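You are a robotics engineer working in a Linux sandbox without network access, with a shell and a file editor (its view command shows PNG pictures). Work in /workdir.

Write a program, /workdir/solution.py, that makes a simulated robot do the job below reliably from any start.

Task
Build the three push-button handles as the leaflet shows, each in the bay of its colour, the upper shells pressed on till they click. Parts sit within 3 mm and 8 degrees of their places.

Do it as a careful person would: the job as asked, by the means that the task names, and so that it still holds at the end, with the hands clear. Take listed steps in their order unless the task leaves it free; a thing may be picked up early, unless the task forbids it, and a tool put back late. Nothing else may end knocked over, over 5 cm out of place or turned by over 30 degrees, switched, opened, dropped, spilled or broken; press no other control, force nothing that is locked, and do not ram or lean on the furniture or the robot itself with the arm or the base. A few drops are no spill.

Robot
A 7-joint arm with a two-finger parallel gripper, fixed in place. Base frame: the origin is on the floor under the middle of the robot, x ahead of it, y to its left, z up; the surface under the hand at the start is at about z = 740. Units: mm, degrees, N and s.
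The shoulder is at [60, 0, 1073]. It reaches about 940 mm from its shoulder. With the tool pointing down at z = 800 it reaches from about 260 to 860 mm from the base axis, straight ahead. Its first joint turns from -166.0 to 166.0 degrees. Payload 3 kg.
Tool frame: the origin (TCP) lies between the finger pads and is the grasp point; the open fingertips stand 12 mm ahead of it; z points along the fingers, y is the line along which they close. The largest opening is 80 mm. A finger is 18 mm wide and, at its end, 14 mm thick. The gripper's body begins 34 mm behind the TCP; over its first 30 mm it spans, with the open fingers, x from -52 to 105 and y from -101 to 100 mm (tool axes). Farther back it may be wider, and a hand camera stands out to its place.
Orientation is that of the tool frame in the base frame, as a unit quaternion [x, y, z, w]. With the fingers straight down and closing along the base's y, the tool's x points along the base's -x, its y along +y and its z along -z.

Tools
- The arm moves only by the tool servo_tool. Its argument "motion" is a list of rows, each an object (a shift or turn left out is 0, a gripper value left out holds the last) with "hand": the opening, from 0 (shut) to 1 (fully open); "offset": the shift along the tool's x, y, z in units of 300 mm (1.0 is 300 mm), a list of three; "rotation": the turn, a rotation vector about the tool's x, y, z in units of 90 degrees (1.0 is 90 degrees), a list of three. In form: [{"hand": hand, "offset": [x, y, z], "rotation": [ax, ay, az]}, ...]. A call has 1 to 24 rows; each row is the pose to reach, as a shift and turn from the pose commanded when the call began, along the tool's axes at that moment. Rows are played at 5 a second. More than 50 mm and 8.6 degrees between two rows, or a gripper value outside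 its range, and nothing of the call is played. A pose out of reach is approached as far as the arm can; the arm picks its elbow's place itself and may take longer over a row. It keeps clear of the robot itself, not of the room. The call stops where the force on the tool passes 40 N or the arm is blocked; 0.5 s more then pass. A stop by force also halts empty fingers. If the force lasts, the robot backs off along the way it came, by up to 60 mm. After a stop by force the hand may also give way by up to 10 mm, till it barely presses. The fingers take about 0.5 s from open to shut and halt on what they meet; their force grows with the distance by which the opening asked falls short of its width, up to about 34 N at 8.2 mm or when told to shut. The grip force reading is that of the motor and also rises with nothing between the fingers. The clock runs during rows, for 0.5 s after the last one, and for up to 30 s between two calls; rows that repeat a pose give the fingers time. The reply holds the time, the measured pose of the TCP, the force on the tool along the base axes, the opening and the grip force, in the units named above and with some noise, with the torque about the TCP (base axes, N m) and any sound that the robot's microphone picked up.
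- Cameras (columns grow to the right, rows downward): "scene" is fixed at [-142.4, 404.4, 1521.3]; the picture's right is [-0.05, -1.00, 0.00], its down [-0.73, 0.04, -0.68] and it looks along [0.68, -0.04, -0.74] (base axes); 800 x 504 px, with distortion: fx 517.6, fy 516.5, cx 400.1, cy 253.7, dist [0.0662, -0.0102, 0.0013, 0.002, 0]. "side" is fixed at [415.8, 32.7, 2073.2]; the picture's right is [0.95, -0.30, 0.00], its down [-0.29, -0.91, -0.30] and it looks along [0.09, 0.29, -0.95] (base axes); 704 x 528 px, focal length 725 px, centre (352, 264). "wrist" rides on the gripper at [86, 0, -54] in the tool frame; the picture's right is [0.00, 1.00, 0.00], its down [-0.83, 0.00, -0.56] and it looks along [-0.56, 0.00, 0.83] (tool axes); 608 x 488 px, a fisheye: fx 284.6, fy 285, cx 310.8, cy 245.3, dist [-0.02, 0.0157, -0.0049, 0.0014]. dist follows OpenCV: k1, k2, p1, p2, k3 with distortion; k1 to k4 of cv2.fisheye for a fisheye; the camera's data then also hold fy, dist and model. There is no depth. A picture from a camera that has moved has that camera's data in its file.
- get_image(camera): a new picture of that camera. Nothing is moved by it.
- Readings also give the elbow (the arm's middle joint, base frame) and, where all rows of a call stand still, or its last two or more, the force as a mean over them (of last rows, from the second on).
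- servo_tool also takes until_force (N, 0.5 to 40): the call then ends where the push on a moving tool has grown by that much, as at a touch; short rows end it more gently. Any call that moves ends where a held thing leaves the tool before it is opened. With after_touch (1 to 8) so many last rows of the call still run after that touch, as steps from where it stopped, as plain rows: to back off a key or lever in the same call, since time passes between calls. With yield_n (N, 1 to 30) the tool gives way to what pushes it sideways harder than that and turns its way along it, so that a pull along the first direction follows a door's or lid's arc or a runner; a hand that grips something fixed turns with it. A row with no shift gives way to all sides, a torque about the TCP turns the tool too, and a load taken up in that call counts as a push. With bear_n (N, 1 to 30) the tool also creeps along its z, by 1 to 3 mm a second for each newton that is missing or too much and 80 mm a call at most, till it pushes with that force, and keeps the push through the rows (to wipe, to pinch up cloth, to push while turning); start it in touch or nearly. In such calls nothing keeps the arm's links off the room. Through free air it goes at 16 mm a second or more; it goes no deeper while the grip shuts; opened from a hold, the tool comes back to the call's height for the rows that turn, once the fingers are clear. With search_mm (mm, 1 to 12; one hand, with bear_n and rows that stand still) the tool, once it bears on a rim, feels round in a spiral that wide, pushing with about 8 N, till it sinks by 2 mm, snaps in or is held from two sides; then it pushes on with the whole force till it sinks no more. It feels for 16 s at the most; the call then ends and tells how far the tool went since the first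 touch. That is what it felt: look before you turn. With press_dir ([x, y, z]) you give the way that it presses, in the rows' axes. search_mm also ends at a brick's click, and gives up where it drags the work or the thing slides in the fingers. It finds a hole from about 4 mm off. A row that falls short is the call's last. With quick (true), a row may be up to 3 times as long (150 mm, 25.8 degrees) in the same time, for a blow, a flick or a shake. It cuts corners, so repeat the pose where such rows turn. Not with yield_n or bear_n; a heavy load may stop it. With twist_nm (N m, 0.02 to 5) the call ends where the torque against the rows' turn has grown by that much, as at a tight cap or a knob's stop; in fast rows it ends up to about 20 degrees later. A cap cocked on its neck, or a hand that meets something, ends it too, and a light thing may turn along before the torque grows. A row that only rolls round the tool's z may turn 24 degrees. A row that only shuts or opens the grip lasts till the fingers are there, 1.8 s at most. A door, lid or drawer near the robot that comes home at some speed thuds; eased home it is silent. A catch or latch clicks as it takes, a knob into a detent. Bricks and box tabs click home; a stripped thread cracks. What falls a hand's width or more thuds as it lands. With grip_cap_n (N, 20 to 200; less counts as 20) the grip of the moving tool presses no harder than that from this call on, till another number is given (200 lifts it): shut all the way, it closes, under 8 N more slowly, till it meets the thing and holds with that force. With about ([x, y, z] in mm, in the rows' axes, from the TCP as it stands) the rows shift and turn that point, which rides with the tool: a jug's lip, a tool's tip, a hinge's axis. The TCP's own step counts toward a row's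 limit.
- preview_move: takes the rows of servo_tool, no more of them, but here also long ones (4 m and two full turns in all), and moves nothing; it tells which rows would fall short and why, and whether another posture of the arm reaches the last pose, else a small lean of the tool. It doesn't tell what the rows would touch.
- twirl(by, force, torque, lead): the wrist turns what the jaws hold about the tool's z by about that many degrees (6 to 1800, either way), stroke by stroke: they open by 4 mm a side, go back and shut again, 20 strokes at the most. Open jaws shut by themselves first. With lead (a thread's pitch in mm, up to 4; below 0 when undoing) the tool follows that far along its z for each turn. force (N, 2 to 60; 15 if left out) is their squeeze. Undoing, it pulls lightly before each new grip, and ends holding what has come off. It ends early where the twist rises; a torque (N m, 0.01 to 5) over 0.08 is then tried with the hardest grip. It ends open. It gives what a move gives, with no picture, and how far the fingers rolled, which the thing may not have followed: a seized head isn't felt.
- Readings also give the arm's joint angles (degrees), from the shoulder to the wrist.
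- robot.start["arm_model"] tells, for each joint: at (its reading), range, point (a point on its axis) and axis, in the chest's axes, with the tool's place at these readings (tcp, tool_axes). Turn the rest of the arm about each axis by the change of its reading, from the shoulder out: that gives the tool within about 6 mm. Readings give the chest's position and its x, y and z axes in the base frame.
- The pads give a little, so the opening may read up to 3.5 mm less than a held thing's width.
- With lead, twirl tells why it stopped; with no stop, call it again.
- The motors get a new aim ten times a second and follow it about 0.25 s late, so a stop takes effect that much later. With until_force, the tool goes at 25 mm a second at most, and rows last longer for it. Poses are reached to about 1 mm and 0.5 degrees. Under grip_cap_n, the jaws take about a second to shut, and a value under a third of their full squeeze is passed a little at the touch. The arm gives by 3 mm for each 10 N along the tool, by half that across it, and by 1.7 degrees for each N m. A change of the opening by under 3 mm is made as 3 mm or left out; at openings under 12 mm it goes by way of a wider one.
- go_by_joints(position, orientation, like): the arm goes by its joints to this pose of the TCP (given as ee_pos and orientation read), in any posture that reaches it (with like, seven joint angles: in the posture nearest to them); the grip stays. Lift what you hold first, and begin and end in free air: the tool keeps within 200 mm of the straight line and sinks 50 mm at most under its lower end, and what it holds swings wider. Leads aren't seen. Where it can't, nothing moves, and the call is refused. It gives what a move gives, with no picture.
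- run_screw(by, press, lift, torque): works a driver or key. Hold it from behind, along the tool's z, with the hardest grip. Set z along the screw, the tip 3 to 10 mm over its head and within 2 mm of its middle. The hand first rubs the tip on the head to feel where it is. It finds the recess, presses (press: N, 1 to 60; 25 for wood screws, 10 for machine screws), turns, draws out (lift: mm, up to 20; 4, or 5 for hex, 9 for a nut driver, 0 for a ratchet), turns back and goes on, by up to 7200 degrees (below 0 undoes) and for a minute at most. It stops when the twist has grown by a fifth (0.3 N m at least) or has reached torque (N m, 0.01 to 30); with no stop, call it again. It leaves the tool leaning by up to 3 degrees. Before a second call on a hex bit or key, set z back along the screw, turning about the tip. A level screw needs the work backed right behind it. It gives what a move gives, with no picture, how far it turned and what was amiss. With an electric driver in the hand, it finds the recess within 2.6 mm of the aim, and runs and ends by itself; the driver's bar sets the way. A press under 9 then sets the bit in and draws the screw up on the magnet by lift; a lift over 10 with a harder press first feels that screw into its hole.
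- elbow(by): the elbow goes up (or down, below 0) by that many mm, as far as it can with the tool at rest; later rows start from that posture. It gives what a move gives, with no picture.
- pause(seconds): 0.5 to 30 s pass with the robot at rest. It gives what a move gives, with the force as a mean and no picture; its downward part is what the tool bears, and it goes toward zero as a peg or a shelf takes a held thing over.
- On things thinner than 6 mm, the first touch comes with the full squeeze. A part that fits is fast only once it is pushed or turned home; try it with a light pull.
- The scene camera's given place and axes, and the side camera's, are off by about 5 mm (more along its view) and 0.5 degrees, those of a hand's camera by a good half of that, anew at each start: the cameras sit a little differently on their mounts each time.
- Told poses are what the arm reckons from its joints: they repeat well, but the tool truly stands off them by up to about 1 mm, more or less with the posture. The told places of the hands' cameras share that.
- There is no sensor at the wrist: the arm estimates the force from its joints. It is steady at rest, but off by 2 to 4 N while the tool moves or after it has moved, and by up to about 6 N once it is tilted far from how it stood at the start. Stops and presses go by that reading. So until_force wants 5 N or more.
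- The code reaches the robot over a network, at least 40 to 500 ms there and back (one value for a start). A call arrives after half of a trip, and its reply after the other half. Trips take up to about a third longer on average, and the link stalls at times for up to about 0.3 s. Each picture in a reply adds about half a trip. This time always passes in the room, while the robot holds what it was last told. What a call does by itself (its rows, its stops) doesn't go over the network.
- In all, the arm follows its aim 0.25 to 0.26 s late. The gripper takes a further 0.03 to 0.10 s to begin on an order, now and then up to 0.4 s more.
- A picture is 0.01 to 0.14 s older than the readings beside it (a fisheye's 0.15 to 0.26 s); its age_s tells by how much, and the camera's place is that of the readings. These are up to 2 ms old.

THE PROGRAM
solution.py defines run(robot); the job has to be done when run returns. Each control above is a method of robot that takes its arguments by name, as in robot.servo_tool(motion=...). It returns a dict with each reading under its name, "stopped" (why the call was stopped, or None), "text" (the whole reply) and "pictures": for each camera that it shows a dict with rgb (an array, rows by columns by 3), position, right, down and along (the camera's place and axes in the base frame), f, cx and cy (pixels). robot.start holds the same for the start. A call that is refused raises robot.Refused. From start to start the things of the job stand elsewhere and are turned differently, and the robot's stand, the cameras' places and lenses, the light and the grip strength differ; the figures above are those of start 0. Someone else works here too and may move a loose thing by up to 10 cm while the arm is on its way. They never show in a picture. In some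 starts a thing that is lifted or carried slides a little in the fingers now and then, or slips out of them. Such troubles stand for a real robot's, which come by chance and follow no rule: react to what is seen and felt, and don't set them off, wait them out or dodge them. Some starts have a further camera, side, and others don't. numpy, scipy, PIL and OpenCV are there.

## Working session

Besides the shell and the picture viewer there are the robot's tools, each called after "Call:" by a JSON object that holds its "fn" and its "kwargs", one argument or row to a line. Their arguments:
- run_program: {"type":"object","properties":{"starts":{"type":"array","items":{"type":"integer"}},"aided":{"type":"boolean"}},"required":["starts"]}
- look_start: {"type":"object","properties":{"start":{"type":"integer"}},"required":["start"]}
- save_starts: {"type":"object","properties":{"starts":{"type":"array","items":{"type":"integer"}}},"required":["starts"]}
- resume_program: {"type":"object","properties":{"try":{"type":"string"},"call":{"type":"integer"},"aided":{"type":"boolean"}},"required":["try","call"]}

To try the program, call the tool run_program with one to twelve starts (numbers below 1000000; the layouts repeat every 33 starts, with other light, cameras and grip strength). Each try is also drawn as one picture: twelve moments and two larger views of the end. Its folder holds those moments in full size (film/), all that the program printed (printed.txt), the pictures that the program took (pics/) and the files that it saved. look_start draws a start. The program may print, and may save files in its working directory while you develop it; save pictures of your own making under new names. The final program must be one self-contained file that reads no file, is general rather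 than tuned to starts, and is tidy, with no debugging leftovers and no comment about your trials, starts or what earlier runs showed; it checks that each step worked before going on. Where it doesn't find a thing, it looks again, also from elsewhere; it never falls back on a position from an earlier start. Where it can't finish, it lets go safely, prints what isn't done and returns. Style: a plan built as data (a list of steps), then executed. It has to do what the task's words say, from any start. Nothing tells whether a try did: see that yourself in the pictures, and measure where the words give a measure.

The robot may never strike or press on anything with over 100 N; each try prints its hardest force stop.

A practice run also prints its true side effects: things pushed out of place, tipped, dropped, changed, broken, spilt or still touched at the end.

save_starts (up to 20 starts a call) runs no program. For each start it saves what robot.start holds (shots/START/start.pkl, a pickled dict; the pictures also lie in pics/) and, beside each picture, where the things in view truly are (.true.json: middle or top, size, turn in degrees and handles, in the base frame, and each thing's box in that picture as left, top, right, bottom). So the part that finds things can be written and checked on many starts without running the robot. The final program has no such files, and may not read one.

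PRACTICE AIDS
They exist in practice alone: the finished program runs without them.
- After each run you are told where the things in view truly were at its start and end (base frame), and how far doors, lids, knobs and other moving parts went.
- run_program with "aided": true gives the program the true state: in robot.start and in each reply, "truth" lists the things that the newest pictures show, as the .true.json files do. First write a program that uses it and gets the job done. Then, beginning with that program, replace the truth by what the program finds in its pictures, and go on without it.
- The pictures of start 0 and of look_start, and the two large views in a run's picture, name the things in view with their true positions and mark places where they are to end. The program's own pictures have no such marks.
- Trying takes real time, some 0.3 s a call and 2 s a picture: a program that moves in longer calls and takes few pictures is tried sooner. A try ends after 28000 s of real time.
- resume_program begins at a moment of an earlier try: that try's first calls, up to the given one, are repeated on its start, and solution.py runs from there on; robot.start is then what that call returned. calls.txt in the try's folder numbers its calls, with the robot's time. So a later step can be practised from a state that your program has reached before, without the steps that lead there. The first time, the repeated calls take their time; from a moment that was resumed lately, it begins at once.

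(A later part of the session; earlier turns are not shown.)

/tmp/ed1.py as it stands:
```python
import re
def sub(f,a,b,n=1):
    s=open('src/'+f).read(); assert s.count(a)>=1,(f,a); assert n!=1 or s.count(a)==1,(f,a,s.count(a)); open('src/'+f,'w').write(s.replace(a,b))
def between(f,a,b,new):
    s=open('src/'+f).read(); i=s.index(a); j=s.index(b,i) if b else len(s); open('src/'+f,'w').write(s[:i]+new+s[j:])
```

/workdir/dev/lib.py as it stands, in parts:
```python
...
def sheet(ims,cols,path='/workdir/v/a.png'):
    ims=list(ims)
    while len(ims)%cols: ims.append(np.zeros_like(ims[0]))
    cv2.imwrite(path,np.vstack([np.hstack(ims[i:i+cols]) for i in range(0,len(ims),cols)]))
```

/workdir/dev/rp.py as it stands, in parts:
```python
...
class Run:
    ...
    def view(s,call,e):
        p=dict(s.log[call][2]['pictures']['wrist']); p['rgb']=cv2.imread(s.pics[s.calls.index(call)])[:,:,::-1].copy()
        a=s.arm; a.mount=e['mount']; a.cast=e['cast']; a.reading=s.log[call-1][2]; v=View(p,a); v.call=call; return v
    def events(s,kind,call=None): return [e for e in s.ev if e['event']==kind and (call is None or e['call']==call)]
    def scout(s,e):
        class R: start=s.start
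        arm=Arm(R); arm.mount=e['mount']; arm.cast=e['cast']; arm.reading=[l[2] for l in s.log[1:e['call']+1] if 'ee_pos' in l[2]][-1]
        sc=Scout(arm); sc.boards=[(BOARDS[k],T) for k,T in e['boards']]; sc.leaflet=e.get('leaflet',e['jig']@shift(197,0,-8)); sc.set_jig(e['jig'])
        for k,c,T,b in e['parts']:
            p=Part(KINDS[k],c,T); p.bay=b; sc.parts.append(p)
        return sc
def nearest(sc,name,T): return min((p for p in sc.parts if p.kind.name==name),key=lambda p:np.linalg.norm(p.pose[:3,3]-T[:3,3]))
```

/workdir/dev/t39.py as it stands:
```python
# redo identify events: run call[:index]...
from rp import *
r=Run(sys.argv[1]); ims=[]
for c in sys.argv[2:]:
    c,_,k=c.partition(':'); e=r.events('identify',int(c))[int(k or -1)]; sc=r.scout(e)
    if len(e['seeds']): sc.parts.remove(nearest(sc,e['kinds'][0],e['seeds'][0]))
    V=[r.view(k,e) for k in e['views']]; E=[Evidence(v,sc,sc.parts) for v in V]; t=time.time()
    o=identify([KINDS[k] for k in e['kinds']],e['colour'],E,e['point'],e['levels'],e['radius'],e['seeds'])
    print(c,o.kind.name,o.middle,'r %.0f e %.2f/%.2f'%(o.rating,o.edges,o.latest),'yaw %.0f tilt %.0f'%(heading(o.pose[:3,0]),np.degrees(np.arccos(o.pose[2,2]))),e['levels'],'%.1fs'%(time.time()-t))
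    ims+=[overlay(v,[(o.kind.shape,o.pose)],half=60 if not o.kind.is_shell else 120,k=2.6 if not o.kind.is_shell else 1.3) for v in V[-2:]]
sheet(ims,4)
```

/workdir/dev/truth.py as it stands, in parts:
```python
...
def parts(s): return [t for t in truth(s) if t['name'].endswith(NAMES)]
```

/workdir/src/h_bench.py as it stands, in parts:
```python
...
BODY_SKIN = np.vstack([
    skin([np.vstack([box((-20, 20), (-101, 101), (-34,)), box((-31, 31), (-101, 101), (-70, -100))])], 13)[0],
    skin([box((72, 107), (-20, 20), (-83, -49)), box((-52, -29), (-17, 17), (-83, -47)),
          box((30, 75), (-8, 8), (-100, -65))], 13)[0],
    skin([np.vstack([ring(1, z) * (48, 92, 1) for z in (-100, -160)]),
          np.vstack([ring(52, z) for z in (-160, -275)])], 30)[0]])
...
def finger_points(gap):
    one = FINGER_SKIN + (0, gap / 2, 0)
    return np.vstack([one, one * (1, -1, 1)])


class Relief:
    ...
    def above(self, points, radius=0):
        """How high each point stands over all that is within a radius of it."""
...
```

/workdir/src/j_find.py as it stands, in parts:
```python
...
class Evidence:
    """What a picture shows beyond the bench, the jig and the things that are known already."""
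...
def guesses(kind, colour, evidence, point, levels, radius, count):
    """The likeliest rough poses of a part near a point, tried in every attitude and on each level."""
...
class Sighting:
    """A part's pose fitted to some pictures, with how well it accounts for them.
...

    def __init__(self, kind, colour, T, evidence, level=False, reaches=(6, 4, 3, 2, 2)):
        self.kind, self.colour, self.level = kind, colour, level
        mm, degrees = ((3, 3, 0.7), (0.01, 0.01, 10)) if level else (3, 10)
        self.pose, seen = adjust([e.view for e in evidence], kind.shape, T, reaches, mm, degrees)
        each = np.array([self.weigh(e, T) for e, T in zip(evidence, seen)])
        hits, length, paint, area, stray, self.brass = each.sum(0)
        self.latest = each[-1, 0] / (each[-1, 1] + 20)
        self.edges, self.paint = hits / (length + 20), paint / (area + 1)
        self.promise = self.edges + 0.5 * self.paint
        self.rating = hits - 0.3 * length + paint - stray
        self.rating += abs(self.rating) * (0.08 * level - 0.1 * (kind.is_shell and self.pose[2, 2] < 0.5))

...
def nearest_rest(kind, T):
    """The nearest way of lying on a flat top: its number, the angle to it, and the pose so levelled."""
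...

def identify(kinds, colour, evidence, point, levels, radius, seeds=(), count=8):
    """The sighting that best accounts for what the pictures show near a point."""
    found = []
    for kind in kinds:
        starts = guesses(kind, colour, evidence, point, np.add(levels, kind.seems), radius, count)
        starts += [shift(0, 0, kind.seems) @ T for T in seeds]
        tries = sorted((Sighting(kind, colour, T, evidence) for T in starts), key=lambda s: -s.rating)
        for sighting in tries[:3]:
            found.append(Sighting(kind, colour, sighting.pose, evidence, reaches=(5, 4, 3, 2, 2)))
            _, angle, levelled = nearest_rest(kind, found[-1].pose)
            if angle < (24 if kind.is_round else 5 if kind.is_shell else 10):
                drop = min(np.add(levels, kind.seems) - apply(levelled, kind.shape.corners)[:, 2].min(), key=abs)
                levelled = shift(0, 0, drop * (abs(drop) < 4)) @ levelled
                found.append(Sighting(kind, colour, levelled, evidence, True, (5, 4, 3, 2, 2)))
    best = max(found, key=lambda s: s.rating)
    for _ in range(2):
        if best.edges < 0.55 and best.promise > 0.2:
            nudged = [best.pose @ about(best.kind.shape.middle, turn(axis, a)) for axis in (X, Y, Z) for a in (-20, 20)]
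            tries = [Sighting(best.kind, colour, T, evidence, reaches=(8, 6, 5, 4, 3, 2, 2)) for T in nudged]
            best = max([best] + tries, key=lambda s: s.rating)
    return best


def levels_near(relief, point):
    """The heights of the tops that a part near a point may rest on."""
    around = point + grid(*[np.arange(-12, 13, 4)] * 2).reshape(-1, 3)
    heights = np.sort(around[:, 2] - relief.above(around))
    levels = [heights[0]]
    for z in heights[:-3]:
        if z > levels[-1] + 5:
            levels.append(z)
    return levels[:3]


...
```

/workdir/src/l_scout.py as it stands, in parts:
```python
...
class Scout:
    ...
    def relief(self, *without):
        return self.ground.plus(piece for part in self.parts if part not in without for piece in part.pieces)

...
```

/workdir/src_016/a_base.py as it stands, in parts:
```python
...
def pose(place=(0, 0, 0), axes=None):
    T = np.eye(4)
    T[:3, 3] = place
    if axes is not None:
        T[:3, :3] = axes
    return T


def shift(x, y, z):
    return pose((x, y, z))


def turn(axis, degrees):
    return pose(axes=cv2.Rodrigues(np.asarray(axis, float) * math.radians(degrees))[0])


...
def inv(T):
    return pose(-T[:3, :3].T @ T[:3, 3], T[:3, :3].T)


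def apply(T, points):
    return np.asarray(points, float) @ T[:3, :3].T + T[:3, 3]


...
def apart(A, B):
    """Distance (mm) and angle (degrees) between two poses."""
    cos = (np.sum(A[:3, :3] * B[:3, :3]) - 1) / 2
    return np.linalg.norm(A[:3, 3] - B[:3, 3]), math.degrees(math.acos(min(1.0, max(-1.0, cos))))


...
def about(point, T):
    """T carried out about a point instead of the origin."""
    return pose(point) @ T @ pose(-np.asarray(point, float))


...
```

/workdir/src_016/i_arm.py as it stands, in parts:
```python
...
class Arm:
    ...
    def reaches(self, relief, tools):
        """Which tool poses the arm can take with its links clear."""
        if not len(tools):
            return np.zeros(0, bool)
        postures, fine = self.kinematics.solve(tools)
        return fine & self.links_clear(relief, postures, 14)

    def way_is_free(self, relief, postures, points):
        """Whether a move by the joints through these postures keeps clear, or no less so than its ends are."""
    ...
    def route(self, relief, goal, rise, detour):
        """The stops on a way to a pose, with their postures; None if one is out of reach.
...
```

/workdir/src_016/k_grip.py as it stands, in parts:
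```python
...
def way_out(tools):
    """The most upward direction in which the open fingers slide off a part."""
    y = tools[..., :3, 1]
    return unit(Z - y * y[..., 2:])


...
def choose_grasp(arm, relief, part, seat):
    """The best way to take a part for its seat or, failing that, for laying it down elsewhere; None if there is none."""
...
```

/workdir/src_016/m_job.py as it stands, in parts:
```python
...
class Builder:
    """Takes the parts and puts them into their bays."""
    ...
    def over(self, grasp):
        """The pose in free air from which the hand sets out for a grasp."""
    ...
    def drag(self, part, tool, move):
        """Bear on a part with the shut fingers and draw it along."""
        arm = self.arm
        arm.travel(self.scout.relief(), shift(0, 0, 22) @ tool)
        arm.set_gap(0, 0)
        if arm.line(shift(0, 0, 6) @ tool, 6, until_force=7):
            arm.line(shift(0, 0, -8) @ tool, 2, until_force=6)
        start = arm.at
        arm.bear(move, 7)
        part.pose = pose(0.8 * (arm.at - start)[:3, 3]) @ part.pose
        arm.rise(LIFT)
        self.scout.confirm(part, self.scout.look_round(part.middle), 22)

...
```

View /workdir/v/a.png

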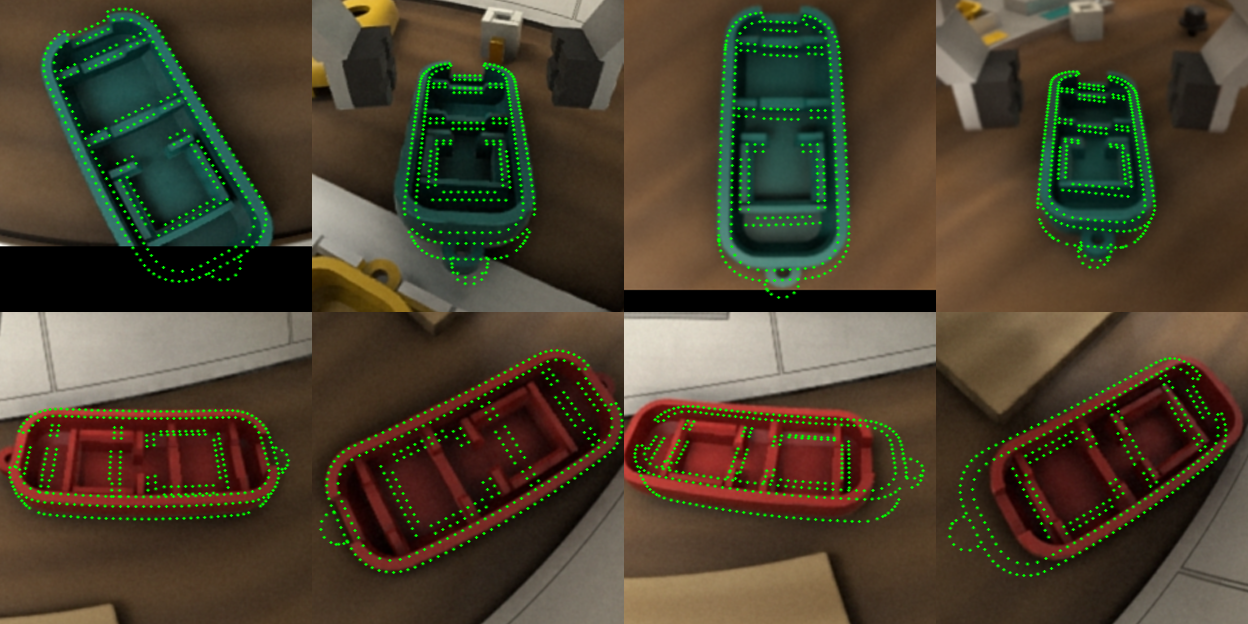

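```bash
cd /workdir && cat > /tmp/e1.py <<'EOF'
exec(open('/tmp/ed1.py').read())
between('j_find.py','def identify(','def levels_near','''def refine(kind, colour, evidence, levels, starts, reaches):
    """The best sighting to be had from some rough poses, either as it comes or laid level on a top."""
    found = []
    for sighting in sorted((Sighting(kind, colour, T, evidence, reaches=reaches) for T in starts), key=lambda s: -s.rating)[:3]:
        found.append(Sighting(kind, colour, sighting.pose, evidence))
        _, angle, levelled = nearest_rest(kind, found[-1].pose)
        if angle < (24 if kind.is_round else 5 if kind.is_shell else 10):
            drop = min(np.add(levels, kind.seems) - apply(levelled, kind.shape.corners)[:, 2].min(), key=abs)
            found.append(Sighting(kind, colour, shift(0, 0, drop * (abs(drop) < 4)) @ levelled, evidence, level=True))
    return max(found, key=lambda s: s.rating)


def identify(kinds, colour, evidence, point, levels, radius, seeds=()):
    """The sighting that best accounts for what the pictures show near a point."""
    found = []
    for kind in kinds:
        starts = guesses(kind, colour, evidence, point, np.add(levels, kind.seems), radius, 8)
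        starts += [shift(0, 0, kind.seems) @ T for T in seeds]
        found.append(refine(kind, colour, evidence, levels, starts, (6, 4, 3, 2, 2)))
    best = max(found, key=lambda s: s.rating)
    kind = best.kind
    angle, sound = (9, 0.66) if kind.is_shell else (20, 0.56)
    nudges = [T for axis in (X, Y, Z) for s in (1, -1) for T in (turn(axis, s * angle), pose(s * 4 * axis))] + [turn(Z, 180)]
    for _ in range(4):
        if best.edges > sound or best.promise < 0.2:
            break
        starts = [best.pose @ about(kind.shape.middle, nudge) for nudge in nudges]
        other = refine(kind, colour, evidence, levels, starts, (8, 6, 5, 4, 3, 2, 2))
        if other.rating < best.rating + 10:
            break
        best = other
    return best


''')
sub('j_find.py','level=False, reaches=(6, 4, 3, 2, 2)):','level=False, reaches=(5, 4, 3, 2, 2)):')
sub('m_job.py','pose(0.8 * (arm.at - start)[:3, 3]) @ part.pose','pose((arm.at - start)[:3, 3] * (0.8, 0.8, 0)) @ part.pose')
EOF
python3 /tmp/e1.py; cd dev; export OMP_NUM_THREADS=1 OPENBLAS_NUM_THREADS=1; python3 t39.py 017_start13 81 89 120 191;  python3 t39.py 017_start3 182 207;  python3 t39.py 017_start2 168 127 177; python3 t39.py 017_start11 75:13 75:14 537 569 993; python3 t39.py 017_start26 184 394; python3 t39.py 016_start10 91; python3 t39.py 017_start14 89
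```

```text
81 upper [758.62 205.11 758.13] r 1745 e 0.75/0.58 yaw 167 tilt 0 [np.float64(740.3974770370544), np.float64(749.3974770370544)] 2.1s
89 button [ 685.34 -172.    758.4 ] r 359 e 0.58/0.52 yaw -34 tilt 0 [np.float64(740.3974770370544), np.float64(748.3974770370544)] 1.9s
120 lower [611.22  39.97 755.43] r 3329 e 0.76/0.71 yaw 31 tilt 0 [np.float64(739.8356188250037)] 1.5s
191 lower [730.68 -70.55 751.46] r 3258 e 0.80/0.68 yaw -153 tilt 7 [np.float64(739.8356188250037)] 4.1s
182 lower [448.71 300.3  746.85] r 3126 e 0.67/0.52 yaw -180 tilt 0 [np.float64(740.5758821597298)] 1.9s
207 lower [451.19 278.51 746.82] r 3019 e 0.63/0.51 yaw 30 tilt 0 [np.float64(740.5758821597298)] 1.6s
168 lower [603.68 604.41 747.49] r 2887 e 0.53/0.54 yaw -62 tilt 0 [np.float64(740.223675798679)] 2.3s
127 lower [577.82 635.79 747.24] r 2292 e 0.46/0.49 yaw -63 tilt 0 [np.float64(740.223675798679)] 4.1s
177 lower [600.55 610.72 747.24] r 2953 e 0.77/0.60 yaw 118 tilt 0 [np.float64(740.223675798679)] 1.1s
75 socket [ 612.07 -438.65  752.74] r 365 e 0.51/0.49 yaw -87 tilt 25 [np.float64(740.6590622120738)] 2.5s
75 socket [ 660.21 -161.19  762.52] r 244 e 0.54/0.50 yaw -147 tilt 23 [np.float64(748.6590622120738), np.float64(758.8465622120738)] 4.4s
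537 socket [ 661.11 -161.35  761.8 ] r 134 e 0.52/0.53 yaw -146 tilt 28 [np.float64(748.0776471959267), np.float64(757.0151471959267)] 2.3s
569 socket [ 660.4  -161.72  762.81] r 114 e 0.46/0.47 yaw -144 tilt 25 [np.float64(748.0776471959267)] 1.7s
993 socket [ 674.76 -153.59  754.6 ] r 82 e 0.47/0.48 yaw 180 tilt 6 [np.float64(748.0776471959267), np.float64(757.0151471959267)] 1.5s
184 socket [660.28 389.99 754.27] r 216 e 0.35/0.21 yaw 24 tilt 35 [np.float64(739.9832981440436), np.float64(747.9832981440436)] 1.9s
394 lower [650.49 477.83 746.9 ] r 3538 e 0.73/0.62 yaw -115 tilt 0 [np.float64(739.9832981440436)] 1.7s
91 socket [ 625.31 -160.04  755.95] r 223 e 0.49/0.34 yaw -3 tilt 19 [np.float64(748.0291700640021), np.float64(756.9458370485602)] 1.7s
89 socket [ 644.89 -125.1   754.04] r 242 e 0.50/0.38 yaw 38 tilt 12 [np.float64(747.5637368208912)] 1.7s
```

```bash
cd /workdir && cat > /tmp/e1.py <<'EOF'
exec(open('/tmp/ed1.py').read())
sub('j_find.py',"pose(s * 4 * axis))] + [turn(Z, 180)]","pose(s * 4 * axis))]")
sub('j_find.py',"for nudge in nudges]\n","for nudge in nudges] + [best.pose @ turn(Z, 180)]\n")
EOF
python3 /tmp/e1.py; cd dev; export OMP_NUM_THREADS=1 OPENBLAS_NUM_THREADS=1; python3 t39.py 017_start2 168 127;  python3 t39.py 017_start26 178 184 228 116; sed -n '/===== clear the jig/,/===== fit the lower/p' ../runs/017_start26/trace.txt | grep -v "POOR.*r -" | cut -c1-165 | head -60
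```

```text
168 lower [600.36 610.6  747.46] r 4042 e 0.78/0.83 yaw 118 tilt 0 [np.float64(740.223675798679)] 1.9s
127 lower [574.69 641.8  747.31] r 3340 e 0.74/0.81 yaw 117 tilt 0 [np.float64(740.223675798679)] 4.3s
178 socket [661.   389.75 758.72] r 350 e 0.52/0.41 yaw 25 tilt 40 [np.float64(739.9832981440436), np.float64(747.9832981440436)] 1.5s
184 socket [660.28 389.99 754.27] r 216 e 0.35/0.21 yaw 24 tilt 35 [np.float64(739.9832981440436), np.float64(747.9832981440436)] 1.3s
228 socket [661.33 388.91 758.32] r 404 e 0.58/0.00 yaw 25 tilt 40 [np.float64(739.9832981440436), np.float64(747.9832981440436)] 0.5s
116 socket [660.6  389.95 759.93] r 372 e 0.47/0.37 yaw 25 tilt 42 [np.float64(739.9832981440436), np.float64(747.9832981440436)] 1.1s
[82] ===== clear the jig t=172
[82] choose_grasp socket direct False firm False w 12 open 27 lean 25 roll -20 yaw -150 tip [0.87 0.   0.46] (0.8s)
[89] identify CLEAR None socket mid [660.9 389.6 758.5] r 372 e 0.57/0.50 p 0.38 b 0  yaw 24.8 tilt 39.4 views [85, 89] (0.6s)
[89] choose_grasp socket direct False firm True w 36 open 46 lean 22 roll 21 yaw -64 tip [ 0.   -3.2  -6.46] (0.2s)
[95] identify CLEAR None socket mid [661.  390.2 758.3] r 533 e 0.57/0.54 p 0.33 b 0  yaw 24.9 tilt 40.2 views [85, 89, 95] (0.9s)
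[95] choose_grasp socket direct False firm True w 36 open 46 lean 22 roll 21 yaw -63 tip [ 0.   -3.2  -6.46] (0.2s)
[99] identify CLEAR None socket mid [660.4 390.2 759.2] r 396 e 0.56/0.57 p 0.25 b 0  yaw 24.9 tilt 42.0 views [89, 95, 99] (0.8s)
[99] choose_grasp socket direct False firm True w 36 open 46 lean 22 roll 22 yaw -66 tip [ 0.   -2.03 -6.92] (0.4s)
[100] STUCK no free way for the hand
[101] ===== clear the jig t=207
[101] choose_grasp socket direct False firm True w 36 open 46 lean 22 roll 22 yaw -66 tip [ 0.   -2.03 -6.92] (0.3s)
[108] identify CLEAR None socket mid [660.3 390.  758.5] r 343 e 0.54/0.52 p 0.24 b 0  yaw 24.8 tilt 40.3 views [104, 108] (0.6s)
[108] choose_grasp socket direct False firm True w 36 open 46 lean 23 roll 22 yaw -67 tip [ 0.   -3.31 -5.39] (0.3s)
[112] identify CLEAR None socket mid [660.6 390.  759. ] r 490 e 0.53/0.49 p 0.28 b 0  yaw 24.9 tilt 41.5 views [104, 108, 112] (0.7s)
[112] choose_grasp socket direct False firm True w 36 open 46 lean 22 roll 22 yaw -67 tip [ 0.   -2.03 -6.92] (0.3s)
[116] identify fair None socket mid [660.6 390.  759.9] r 322 e 0.47/0.37 p 0.28 b 0  yaw 25.5 tilt 41.8 views [108, 112, 116] (1.6s)
[116] choose_grasp socket direct False firm True w 36 open 46 lean 23 roll -22 yaw 114 tip [ 0.   -2.03 -6.92] (0.4s)
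[117] STUCK no free way for the hand
[172] identify CLEAR red lower mid [374.3 566.4 755.9] r 2495 e 0.64/0.46 p 0.90 b 0  yaw 65.6 tilt 0.0 views [148, 145, 142, 121] (2.9s)
[172] identify CLEAR red upper mid [464.3 382.9 751.4] r 2332 e 0.80/0.64 p 1.00 b 0  yaw 169.1 tilt 4.6 views [142, 145, 124, 139] (0.9s)
[172] identify CLEAR yellow upper mid [534.7 629.1 757.9] r 2021 e 0.78/0.59 p 0.93 b 0  yaw 174.4 tilt 0.0 views [154, 151, 157, 145] (2.1s)
[172] identify CLEAR yellow lower mid [653.5 475.7 746.8] r 3823 e 0.72/0.71 p 0.92 b 0  yaw -112.2 tilt 0.0 views [169, 154, 160, 166] (1.3s)
[172] identify CLEAR teal upper mid [506.9 737.3 752.6] r 919 e 0.68/0.55 p 0.73 b 0  yaw 36.8 tilt 6.6 views [151, 154, 157, 148] (2.2s)
[172] identify CLEAR teal lower mid [533.2 249.2 746.7] r 3665 e 0.77/0.69 p 0.71 b 0  yaw 74.7 tilt 0.0 views [142, 139, 127, 130] (1.5s)
[172] identify CLEAR None catch mid [891.3 245.1 749.3] r 646 e 0.64/0.48 p 0.88 b -3  yaw -94.5 tilt 0.0 views [163, 160, 139, 133] (1.4s)
[172] identify CLEAR None button mid [471.1 286.1 749.5] r 228 e 0.60/0.51 p 0.38 b 0  yaw -164.4 tilt 0.0 views [142, 127, 130, 124] (1.1s)
[172] identify CLEAR None catch mid [770.9 440.7 749.7] r 619 e 0.72/0.70 p 0.87 b -12  yaw -140.2 tilt 0.0 views [160, 157, 163, 172] (1.1s)
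[172] identify CLEAR None button mid [523.3 307.  749. ] r 274 e 0.57/0.34 p 0.37 b 0  yaw -105.8 tilt 107.0 views [142, 139, 127, 145] (2.2s)
[172] identify CLEAR None socket mid [797.3 364.1 752.3] r 373 e 0.56/0.49 p 0.38 b 0  yaw 93.5 tilt 24.2 views [160, 163, 157, 139] (2.6s)
[172] identify CLEAR None button mid [684.5 106.6 749.4] r 361 e 0.61/0.46 p 0.64 b 0  yaw 178.5 tilt 0.0 views [136, 139, 133, 130] (2.1s)
[172] identify CLEAR None socket mid [812.2 230.3 753.9] r 551 e 0.57/0.49 p 0.51 b 0  yaw 147.7 tilt 1.8 views [163, 160, 136, 139] (2.0s)
[172] identify CLEAR None catch mid [663.7 156.5 748.1] r 727 e 0.57/0.53 p 0.82 b 399  yaw -0.3 tilt 90.0 views [136, 139, 133, 130] (2.5s)
[172] identify fair None socket mid [661.  389.8 759.6] r 415 e 0.47/0.46 p 0.32 b 0  yaw 24.9 tilt 40.8 views [172, 160, 166, 157] (3.3s)
[172] identify fair None socket mid [661.2 389.9 759.6] r 375 e 0.48/0.44 p 0.34 b 0  yaw 25.3 tilt 39.8 views [172, 169, 160, 139] (4.2s)
[172] identify POOR None socket mid [578.4 822.  757. ] r 5 e 0.40/0.40 p -0.29 b 0  yaw 45.3 tilt 44.7 views [151] (0.5s)
[172] identify POOR None socket mid [654.6 749.8 758.5] r 5 e 0.41/0.32 p -0.30 b 0  yaw 45.2 tilt 47.3 views [154, 157] (0.7s)
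[178] identify CLEAR None socket mid [661.  389.8 758.6] r 313 e 0.50/0.39 p 0.36 b 0  yaw 25.0 tilt 38.1 views [175, 178] (1.9s)
[184] identify fair None socket mid [661.3 390.6 757.9] r 288 e 0.48/0.35 p 0.35 b 0  yaw 22.9 tilt 39.3 views [181, 184] (1.8s)
[190] identify POOR None button mid [534.3 214.4 748.3] r 2 e 0.28/0.00 p -0.31 b 0  yaw -159.1 tilt 47.0 views [187, 190] (1.1s)
[200] search known 15 missing [] (66.5s)
[200] ===== clear the jig t=402
[200] choose_grasp socket direct False firm True w 36 open 46 lean 23 roll 22 yaw -68 tip [-0.    2.57 -3.06] (0.4s)
[207] identify CLEAR None socket mid [660.3 390.  758.5] r 367 e 0.57/0.55 p 0.23 b 0  yaw 24.8 tilt 40.5 views [203, 207] (0.6s)
[207] choose_grasp socket direct False firm True w 36 open 46 lean 23 roll 22 yaw -67 tip [-0.    2.57 -3.06] (0.3s)
[211] identify CLEAR None socket mid [660.7 390.  758.9] r 545 e 0.56/0.51 p 0.28 b 0  yaw 24.9 tilt 41.7 views [203, 207, 211] (0.8s)
[211] choose_grasp socket direct False firm True w 36 open 46 lean 22 roll 22 yaw -67 tip [-0.    2.57 -3.06] (0.3s)
[215] identify CLEAR None socket mid [660.7 390.1 759.5] r 402 e 0.54/0.42 p 0.28 b 0  yaw 25.2 tilt 42.2 views [207, 211, 215] (0.8s)
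[215] choose_grasp socket direct False firm True w 36 open 46 lean 22 roll -22 yaw 114 tip [-0.    2.57 -3.06] (0.3s)
[216] STUCK no free way for the hand
[217] ===== clear the jig t=436
[217] choose_grasp socket direct False firm True w 36 open 46 lean 22 roll -22 yaw 114 tip [-0.    2.57 -3.06] (0.3s)
[224] identify CLEAR None socket mid [661.6 389.1 758.1] r 374 e 0.57/0.47 p 0.29 b 0  yaw 24.6 tilt 39.7 views [220, 224] (0.6s)
[224] choose_grasp socket direct False firm True w 36 open 46 lean 22 roll -22 yaw 112 tip [-0.    1.93 -2.3 ] (0.3s)
[228] identify CLEAR None socket mid [661.3 388.9 758.3] r 377 e 0.58/0.00 p 0.29 b 0  yaw 24.5 tilt 40.0 views [220, 224, 228] (0.7s)
[240] identify CLEAR None socket mid [660.7 389.8 760.1] r 324 e 0.49/0.49 p 0.38 b 0  yaw 24.7 tilt 43.0 views [231, 234, 240, 237] (2.7s)
[240] identify POOR None socket mid [661.3 392.3 753.3] r 78 e 0.31/0.40 p 0.29 b 0  yaw 25.1 tilt 44.3 views [234, 231] (1.9s)
[246] identify CLEAR None socket mid [661.  390.2 758.3] r 429 e 0.53/0.49 p 0.42 b 0  yaw 25.1 tilt 41.0 views [243, 246] (2.0s)
[246] search known 15 missing [] (17.3s)
[246] lose socket at [661.55 389.09 759.55] (18.1s)
[246] STUCK the part is not where it was expected
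```

View /workdir/v/a.png

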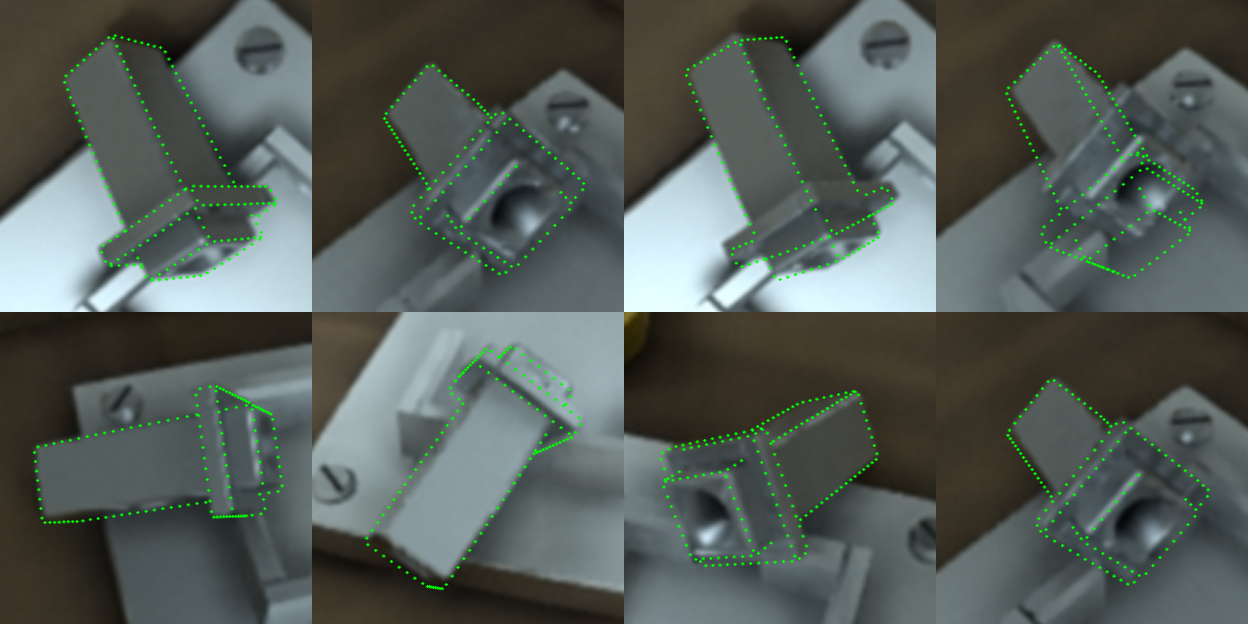

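```bash
cd /workdir/dev; export OMP_NUM_THREADS=1 OPENBLAS_NUM_THREADS=1; cat > t49.py <<'EOF'
from rp import *
r=Run('017_start26')
for c in (99,116):
    e=r.events('grasp',c)[0]; sc=r.scout(e); part=nearest(sc,'socket',e['part'][2]); arm=sc.arm
    g=choose_grasp(arm,sc.relief(part),part,None); b=Builder.__new__(Builder); b.arm,b.scout=arm,sc; rel=sc.relief()
    o=b.over(g); print('h',apart(o,g.tool),'body',rel.above(apply(g.tool,BODY_SKIN),4).min(),rel.above(apply(o,BODY_SKIN),4).min(),arm.reaches(rel,o[None]), way_out(g.tool))
    print('from',rel.above(apply(arm.at,BODY_SKIN),4).min())
e=r.events('identify',228)[0]; sc=r.scout(e); v=r.view(228,e); E=Evidence(v,sc,[]); print(apply(inv(sc.leaflet),v.eye))
sheet([v.image[:,:,::-1],v.image[:,:,::-1]*E.open[...,None]],2)
r=Run('016_start25'); e=r.events('grasp',173)[0]; sc=r.scout(e); part=nearest(sc,'lower',e['part'][2]); arm=sc.arm
g=choose_grasp(arm,sc.relief(part),part,e['seat']); sc.parts.remove(part); rel=sc.relief(); arm.reading=r.log[178][2]; arm.aim=arm.at
goal=shift(0,0,25)@e['seat']@g.hold; pts=np.vstack([finger_points(33)[::3],BODY_SKIN])
print('goal',arm.reaches(rel,goal[None]),rel.above(apply(goal,BODY_SKIN),4).min(),rel.above(apply(arm.at,BODY_SKIN),4).min())
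for detour, rise in ((False, 0), (False, 25), (False, 60), (True, 0), (False, 120), (True, 25), (True, 70)):
    ro=arm.route(rel,goal,rise,detour); print(detour,rise,ro and (np.degrees(ro[1][[0,-1]]).round().tolist(),arm.way_is_free(rel,ro[1],pts)))
EOF
python3 t49.py
```

```text
h (np.float64(25.99999999997204), 0.0) body 21.26665536447331 45.42469604598682 [False] [0.34 0.16 0.93]
from 66.77373684947884
h (np.float64(25.999999999971898), 0.0) body 20.497265966929263 44.551079673634604 [False] [0.34 0.16 0.93]
from 49.20179627038988
[-65.39  37.63  99.38]
goal [ True] 34.618540295166895 41.25404125958755
False 0 ([[13.0, 58.0, -6.0, 78.0, -93.0, 16.0, -66.0], [-5.0, 67.0, 0.0, 53.0, -4.0, 109.0, -4.0]], False)
False 25 ([[9.0, 54.0, 0.0, 80.0, -94.0, 19.0, -69.0], [-5.0, 64.0, 0.0, 55.0, -4.0, 111.0, -4.0]], False)
False 60 ([[9.0, 50.0, 0.0, 83.0, -90.0, 19.0, -73.0], [-5.0, 61.0, 0.0, 56.0, -4.0, 113.0, -4.0]], False)
True 0 ([[13.0, 58.0, -6.0, 78.0, -93.0, 16.0, -66.0], [-5.0, 67.0, 0.0, 53.0, -4.0, 109.0, -4.0]], False)
False 120 ([[9.0, 44.0, 0.0, 87.0, -82.0, 19.0, -82.0], [-5.0, 56.0, 0.0, 56.0, -4.0, 118.0, -5.0]], False)
True 25 ([[9.0, 54.0, 0.0, 80.0, -94.0, 19.0, -69.0], [-5.0, 64.0, 0.0, 55.0, -4.0, 111.0, -4.0]], np.True_)
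True 70 ([[9.0, 49.0, 0.0, 84.0, -89.0, 19.0, -75.0], [-5.0, 60.0, 0.0, 56.0, -4.0, 114.0, -4.0]], np.True_)
```

View /workdir/v/a.png

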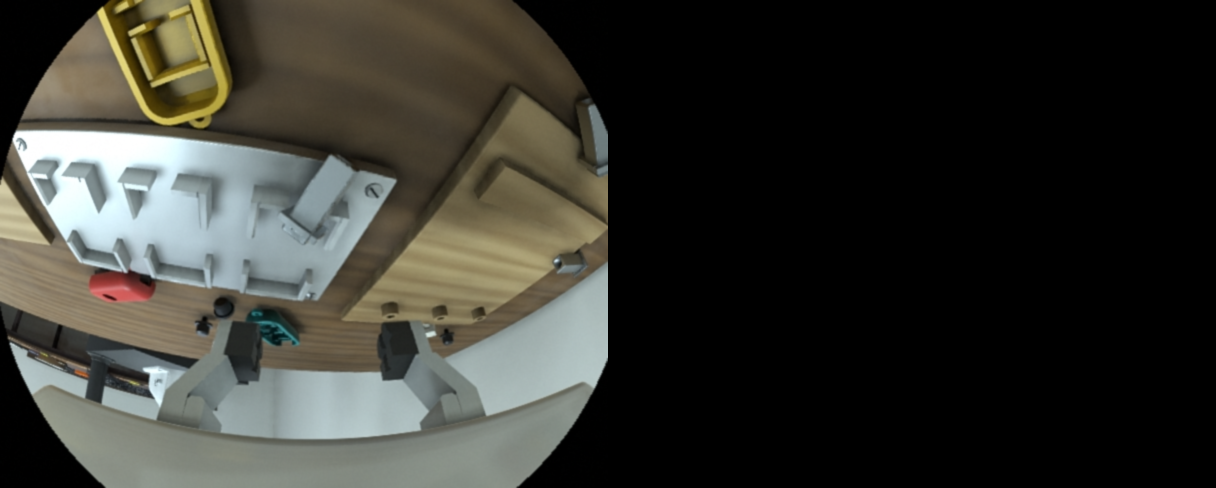

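```bash
cd /workdir; wc -l src/*; cat dev/build.sh; cat /tmp/ed1.py; cat src/a_base.py src/b_view.py
```

```text
    99 src/a_base.py
   109 src/b_view.py
   122 src/c_shape.py
   106 src/d_models.py
    60 src/d_parts.py
    97 src/e_fit.py
    49 src/f_colour.py
    63 src/g_kin.py
    80 src/h_bench.py
   145 src/i_arm.py
   419 src/j_find.py
   220 src/k_grip.py
   314 src/l_scout.py
   376 src/m_job.py
  2259 total
#!/bin/bash
# usage: build.sh [extra files appended]
cd /workdir; cat src/*.py "$@" > solution.py; python3 -c "import ast;ast.parse(open('solution.py').read())" && wc -l solution.py
import re
def sub(f,a,b,n=1):
    s=open('src/'+f).read(); assert s.count(a)>=1,(f,a); assert n!=1 or s.count(a)==1,(f,a,s.count(a)); open('src/'+f,'w').write(s.replace(a,b))
def between(f,a,b,new):
    s=open('src/'+f).read(); i=s.index(a); j=s.index(b,i) if b else len(s); open('src/'+f,'w').write(s[:i]+new+s[j:])
import copy
import itertools
import math

import cv2
import numpy as np
from scipy import ndimage
from scipy.spatial import ConvexHull
from scipy.spatial.transform import Rotation

# ---------------------------------------------------------------- poses (4 x 4, mm)

X, Y, Z = np.eye(3)


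def pose(place=(0, 0, 0), axes=None):
    T = np.eye(4)
    T[:3, 3] = place
    if axes is not None:
        T[:3, :3] = axes
    return T


def shift(x, y, z):
    return pose((x, y, z))


def turn(axis, degrees):
    return pose(axes=cv2.Rodrigues(np.asarray(axis, float) * math.radians(degrees))[0])


def twist(v):
    """The pose for a shift v[:3] and a rotation vector v[3:] in radians."""
    return pose(v[:3], cv2.Rodrigues(np.array(v[3:6], float))[0])


def inv(T):
    return pose(-T[:3, :3].T @ T[:3, 3], T[:3, :3].T)


def apply(T, points):
    return np.asarray(points, float) @ T[:3, :3].T + T[:3, 3]


def spread(poses, points):
    """The points as each of many poses carries them."""
    return points @ poses[:, :3, :3].transpose(0, 2, 1) + poses[:, None, :3, 3]


def grid(xs, ys, z=0.0):
    x, y = np.meshgrid(xs, ys, indexing="ij")
    return np.stack([x, y, np.full(x.shape, float(z))], -1)


def ramp(x, zero, one):
    return np.clip((x - zero) / (one - zero), 0, 1)


def rotvec(T):
    return Rotation.from_matrix(T[:3, :3]).as_rotvec()


def apart(A, B):
    """Distance (mm) and angle (degrees) between two poses."""
    cos = (np.sum(A[:3, :3] * B[:3, :3]) - 1) / 2
    return np.linalg.norm(A[:3, 3] - B[:3, 3]), math.degrees(math.acos(min(1.0, max(-1.0, cos))))


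def unit(v):
    v = np.asarray(v, float)
    return v / (np.linalg.norm(v, axis=-1, keepdims=True) + 1e-12)


def heading(v):
    return math.degrees(math.atan2(v[1], v[0]))


def align(a, b):
    """The smallest turn that takes direction a to direction b."""
    axis = np.cross(a, b)
    return turn(unit(axis), math.degrees(math.atan2(np.linalg.norm(axis), np.dot(a, b))))


def about(point, T):
    """T carried out about a point instead of the origin."""
    return pose(point) @ T @ pose(-np.asarray(point, float))


def tool_pose(reading):
    return pose(reading["ee_pos"], Rotation.from_quat(reading["orientation"]).as_matrix())


def lean(tool):
    """How far the fingers point away from straight down, in degrees."""
    return np.degrees(np.arccos(np.clip(-tool[..., 2, 2], -1, 1)))


DOWN = pose(axes=np.diag([-1.0, 1.0, -1.0]))

# ---------------------------------------------------------------- pictures


class View:
    """One picture with its camera: projection, rays and sampling; arm: given if the camera is the hand's."""

    def __init__(self, picture, arm=None):
        u, _, vt = np.linalg.svd(np.array([picture[k] for k in ("right", "down", "along")], float).T)
        self.told = pose(picture["position"], u @ vt)
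        self.pose = self.told @ arm.mount if arm and arm.mount is not None else self.told
        self.focal = np.array([picture["f"], picture.get("fy", picture["f"])], float)
        self.centre = np.array([picture["cx"], picture["cy"]], float)
        self.fisheye = picture.get("model") == "fisheye"
        self.dist = np.array(picture.get("dist", np.zeros(5)), float)
        image = cv2.GaussianBlur(np.asarray(picture["rgb"], np.float32), (0, 0), 0.6)
        self.image, self.usable = np.round(image).astype(np.uint8), np.ones(image.shape[:2], np.uint8)
        if arm:
            self.tool = self.told @ arm.tool_from_camera
            self.mask_hand(arm.gap, 2.5 if arm.mount is None else 0.7)
        self.cast = np.array(arm.cast if arm else (0, 0), np.float32)
        level = cv2.GaussianBlur(image.mean(2), (0, 0), 1.5)[..., None] + 30
        gx, gy = (cv2.Scharr(image, cv2.CV_32F, *d) / (32 * level) for d in ((1, 0), (0, 1)))
        self.tensor = np.stack([(a * b).mean(2).astype(np.float16) for a, b in ((gx, gx), (gx, gy), (gy, gy))], -1)

    def tint(self, pixels=None):
        """log(red / green) and log(blue / green), free of the camera's colour cast, at some pixels or at all."""
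        logs = np.log((self.image if pixels is None else self.sample(pixels)) + np.float32(6))
        return logs[..., [0, 2]] - logs[..., 1:2] - self.cast

    @property
    def eye(self):
        return self.pose[:3, 3]

    def within(self, frame):
        """The same picture with its camera given in another frame."""
        view = copy.copy(self)
        view.pose = inv(frame) @ self.pose
        return view

    def mask_hand(self, gap, margin):
        """Mark the fingers, the gripper's body and the lens's dark rim as of no use."""
        rows, columns = np.indices(self.usable.shape)
        self.usable[np.hypot(columns - self.centre[0], rows - self.centre[1]) > 1.04 * self.focal[0]] = 0
        for piece in fingers(gap, tip=9.5):
            outline = cv2.convexHull(np.round(self.project(apply(self.tool, piece))).astype(np.int32))
            cv2.fillConvexPoly(self.usable, outline, 0)
        rim = self.project(apply(self.tool, [(9, y, -32.5) for y in np.linspace(-150, 150, 31)]))
        self.usable[rows > np.interp(columns[0], rim[:, 0], rim[:, 1])] = 0
        size = 2 * round(3 * margin) + 1
        self.usable = cv2.erode(self.usable, np.ones((size, size), np.uint8), borderValue=0)

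    def lens(self, q):
        """Pixels of points given in the camera's own frame."""
        k = self.dist
        if self.fisheye:
            r = np.hypot(q[..., 0], q[..., 1]) + 1e-9
            t = np.arctan2(r, q[..., 2])
            s = t * t
            flat = q[..., :2] * (t * (1 + s * (k[0] + s * (k[1] + s * (k[2] + s * k[3])))) / r)[..., None]
        else:
            flat = np.clip(q[..., :2] / np.maximum(q[..., 2:], 1e-3), -1.5, 1.5)
            x, y = flat[..., 0], flat[..., 1]
            s = x * x + y * y
            g = 1 + s * (k[0] + s * (k[1] + s * k[4]))
            flat = np.stack([x * g + 2 * k[2] * x * y + k[3] * (s + 2 * x * x),
                             y * g + k[2] * (s + 2 * y * y) + 2 * k[3] * x * y], -1)
        return flat * self.focal + self.centre

    def project(self, points):
        return self.lens((np.asarray(points, float) - self.eye) @ self.pose[:3, :3])

    def rays(self, pixels):
        pixels = np.asarray(pixels, float)
        flat = (pixels - self.centre) / self.focal
        for _ in range(6):
            if self.fisheye:
                t = np.linalg.norm(flat, axis=-1, keepdims=True) + 1e-9
                q = np.concatenate([flat * np.sin(t) / t, np.cos(t)], -1)
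            else:
                q = np.concatenate([flat, np.ones_like(flat[..., :1])], -1)
            flat = flat + (pixels - self.lens(q)) / self.focal
        return unit(q) @ self.pose[:3, :3].T

    def on_level(self, pixels, z):
        d = self.rays(pixels)
        return self.eye + d * ((z - self.eye[2]) / d[..., 2])[..., None]

    def window(self, pixels, margin):
        """The corner and the slices of the part of the picture round some pixels."""
        size, pixels = np.array(self.usable.shape[::-1]), pixels.reshape(-1, 2)
        low = np.clip(pixels.min(0, initial=1e6) - margin, 0, size - 2).astype(int)
        high = np.clip(pixels.max(0, initial=0) + margin, low + 2, size).astype(int)
        return low, np.s_[low[1]:high[1], low[0]:high[0]]

    def sample(self, pixels, layer=None, smooth=True):
        """Values of the picture (or of a layer of its size) at any array of pixels."""
        layer = self.image if layer is None else layer
        flat = np.asarray(pixels, np.float32).reshape(-1, 2)
        if smooth:
            corner, window = self.window(flat, 2)
            flat, layer = flat - corner, layer[window].astype(np.float32)
        rows = np.zeros((len(flat) // 512 + 1, 512, 2), np.float32)
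        rows.reshape(-1, 2)[:len(flat)] = flat
        values = cv2.remap(layer, rows, None, cv2.INTER_LINEAR if smooth else cv2.INTER_NEAREST)
        return values.reshape((-1,) + layer.shape[2:])[:len(flat)].reshape(np.shape(pixels)[:-1] + layer.shape[2:])

    def shows(self, pixels):
        return self.sample(pixels, self.usable, False) > 0
```

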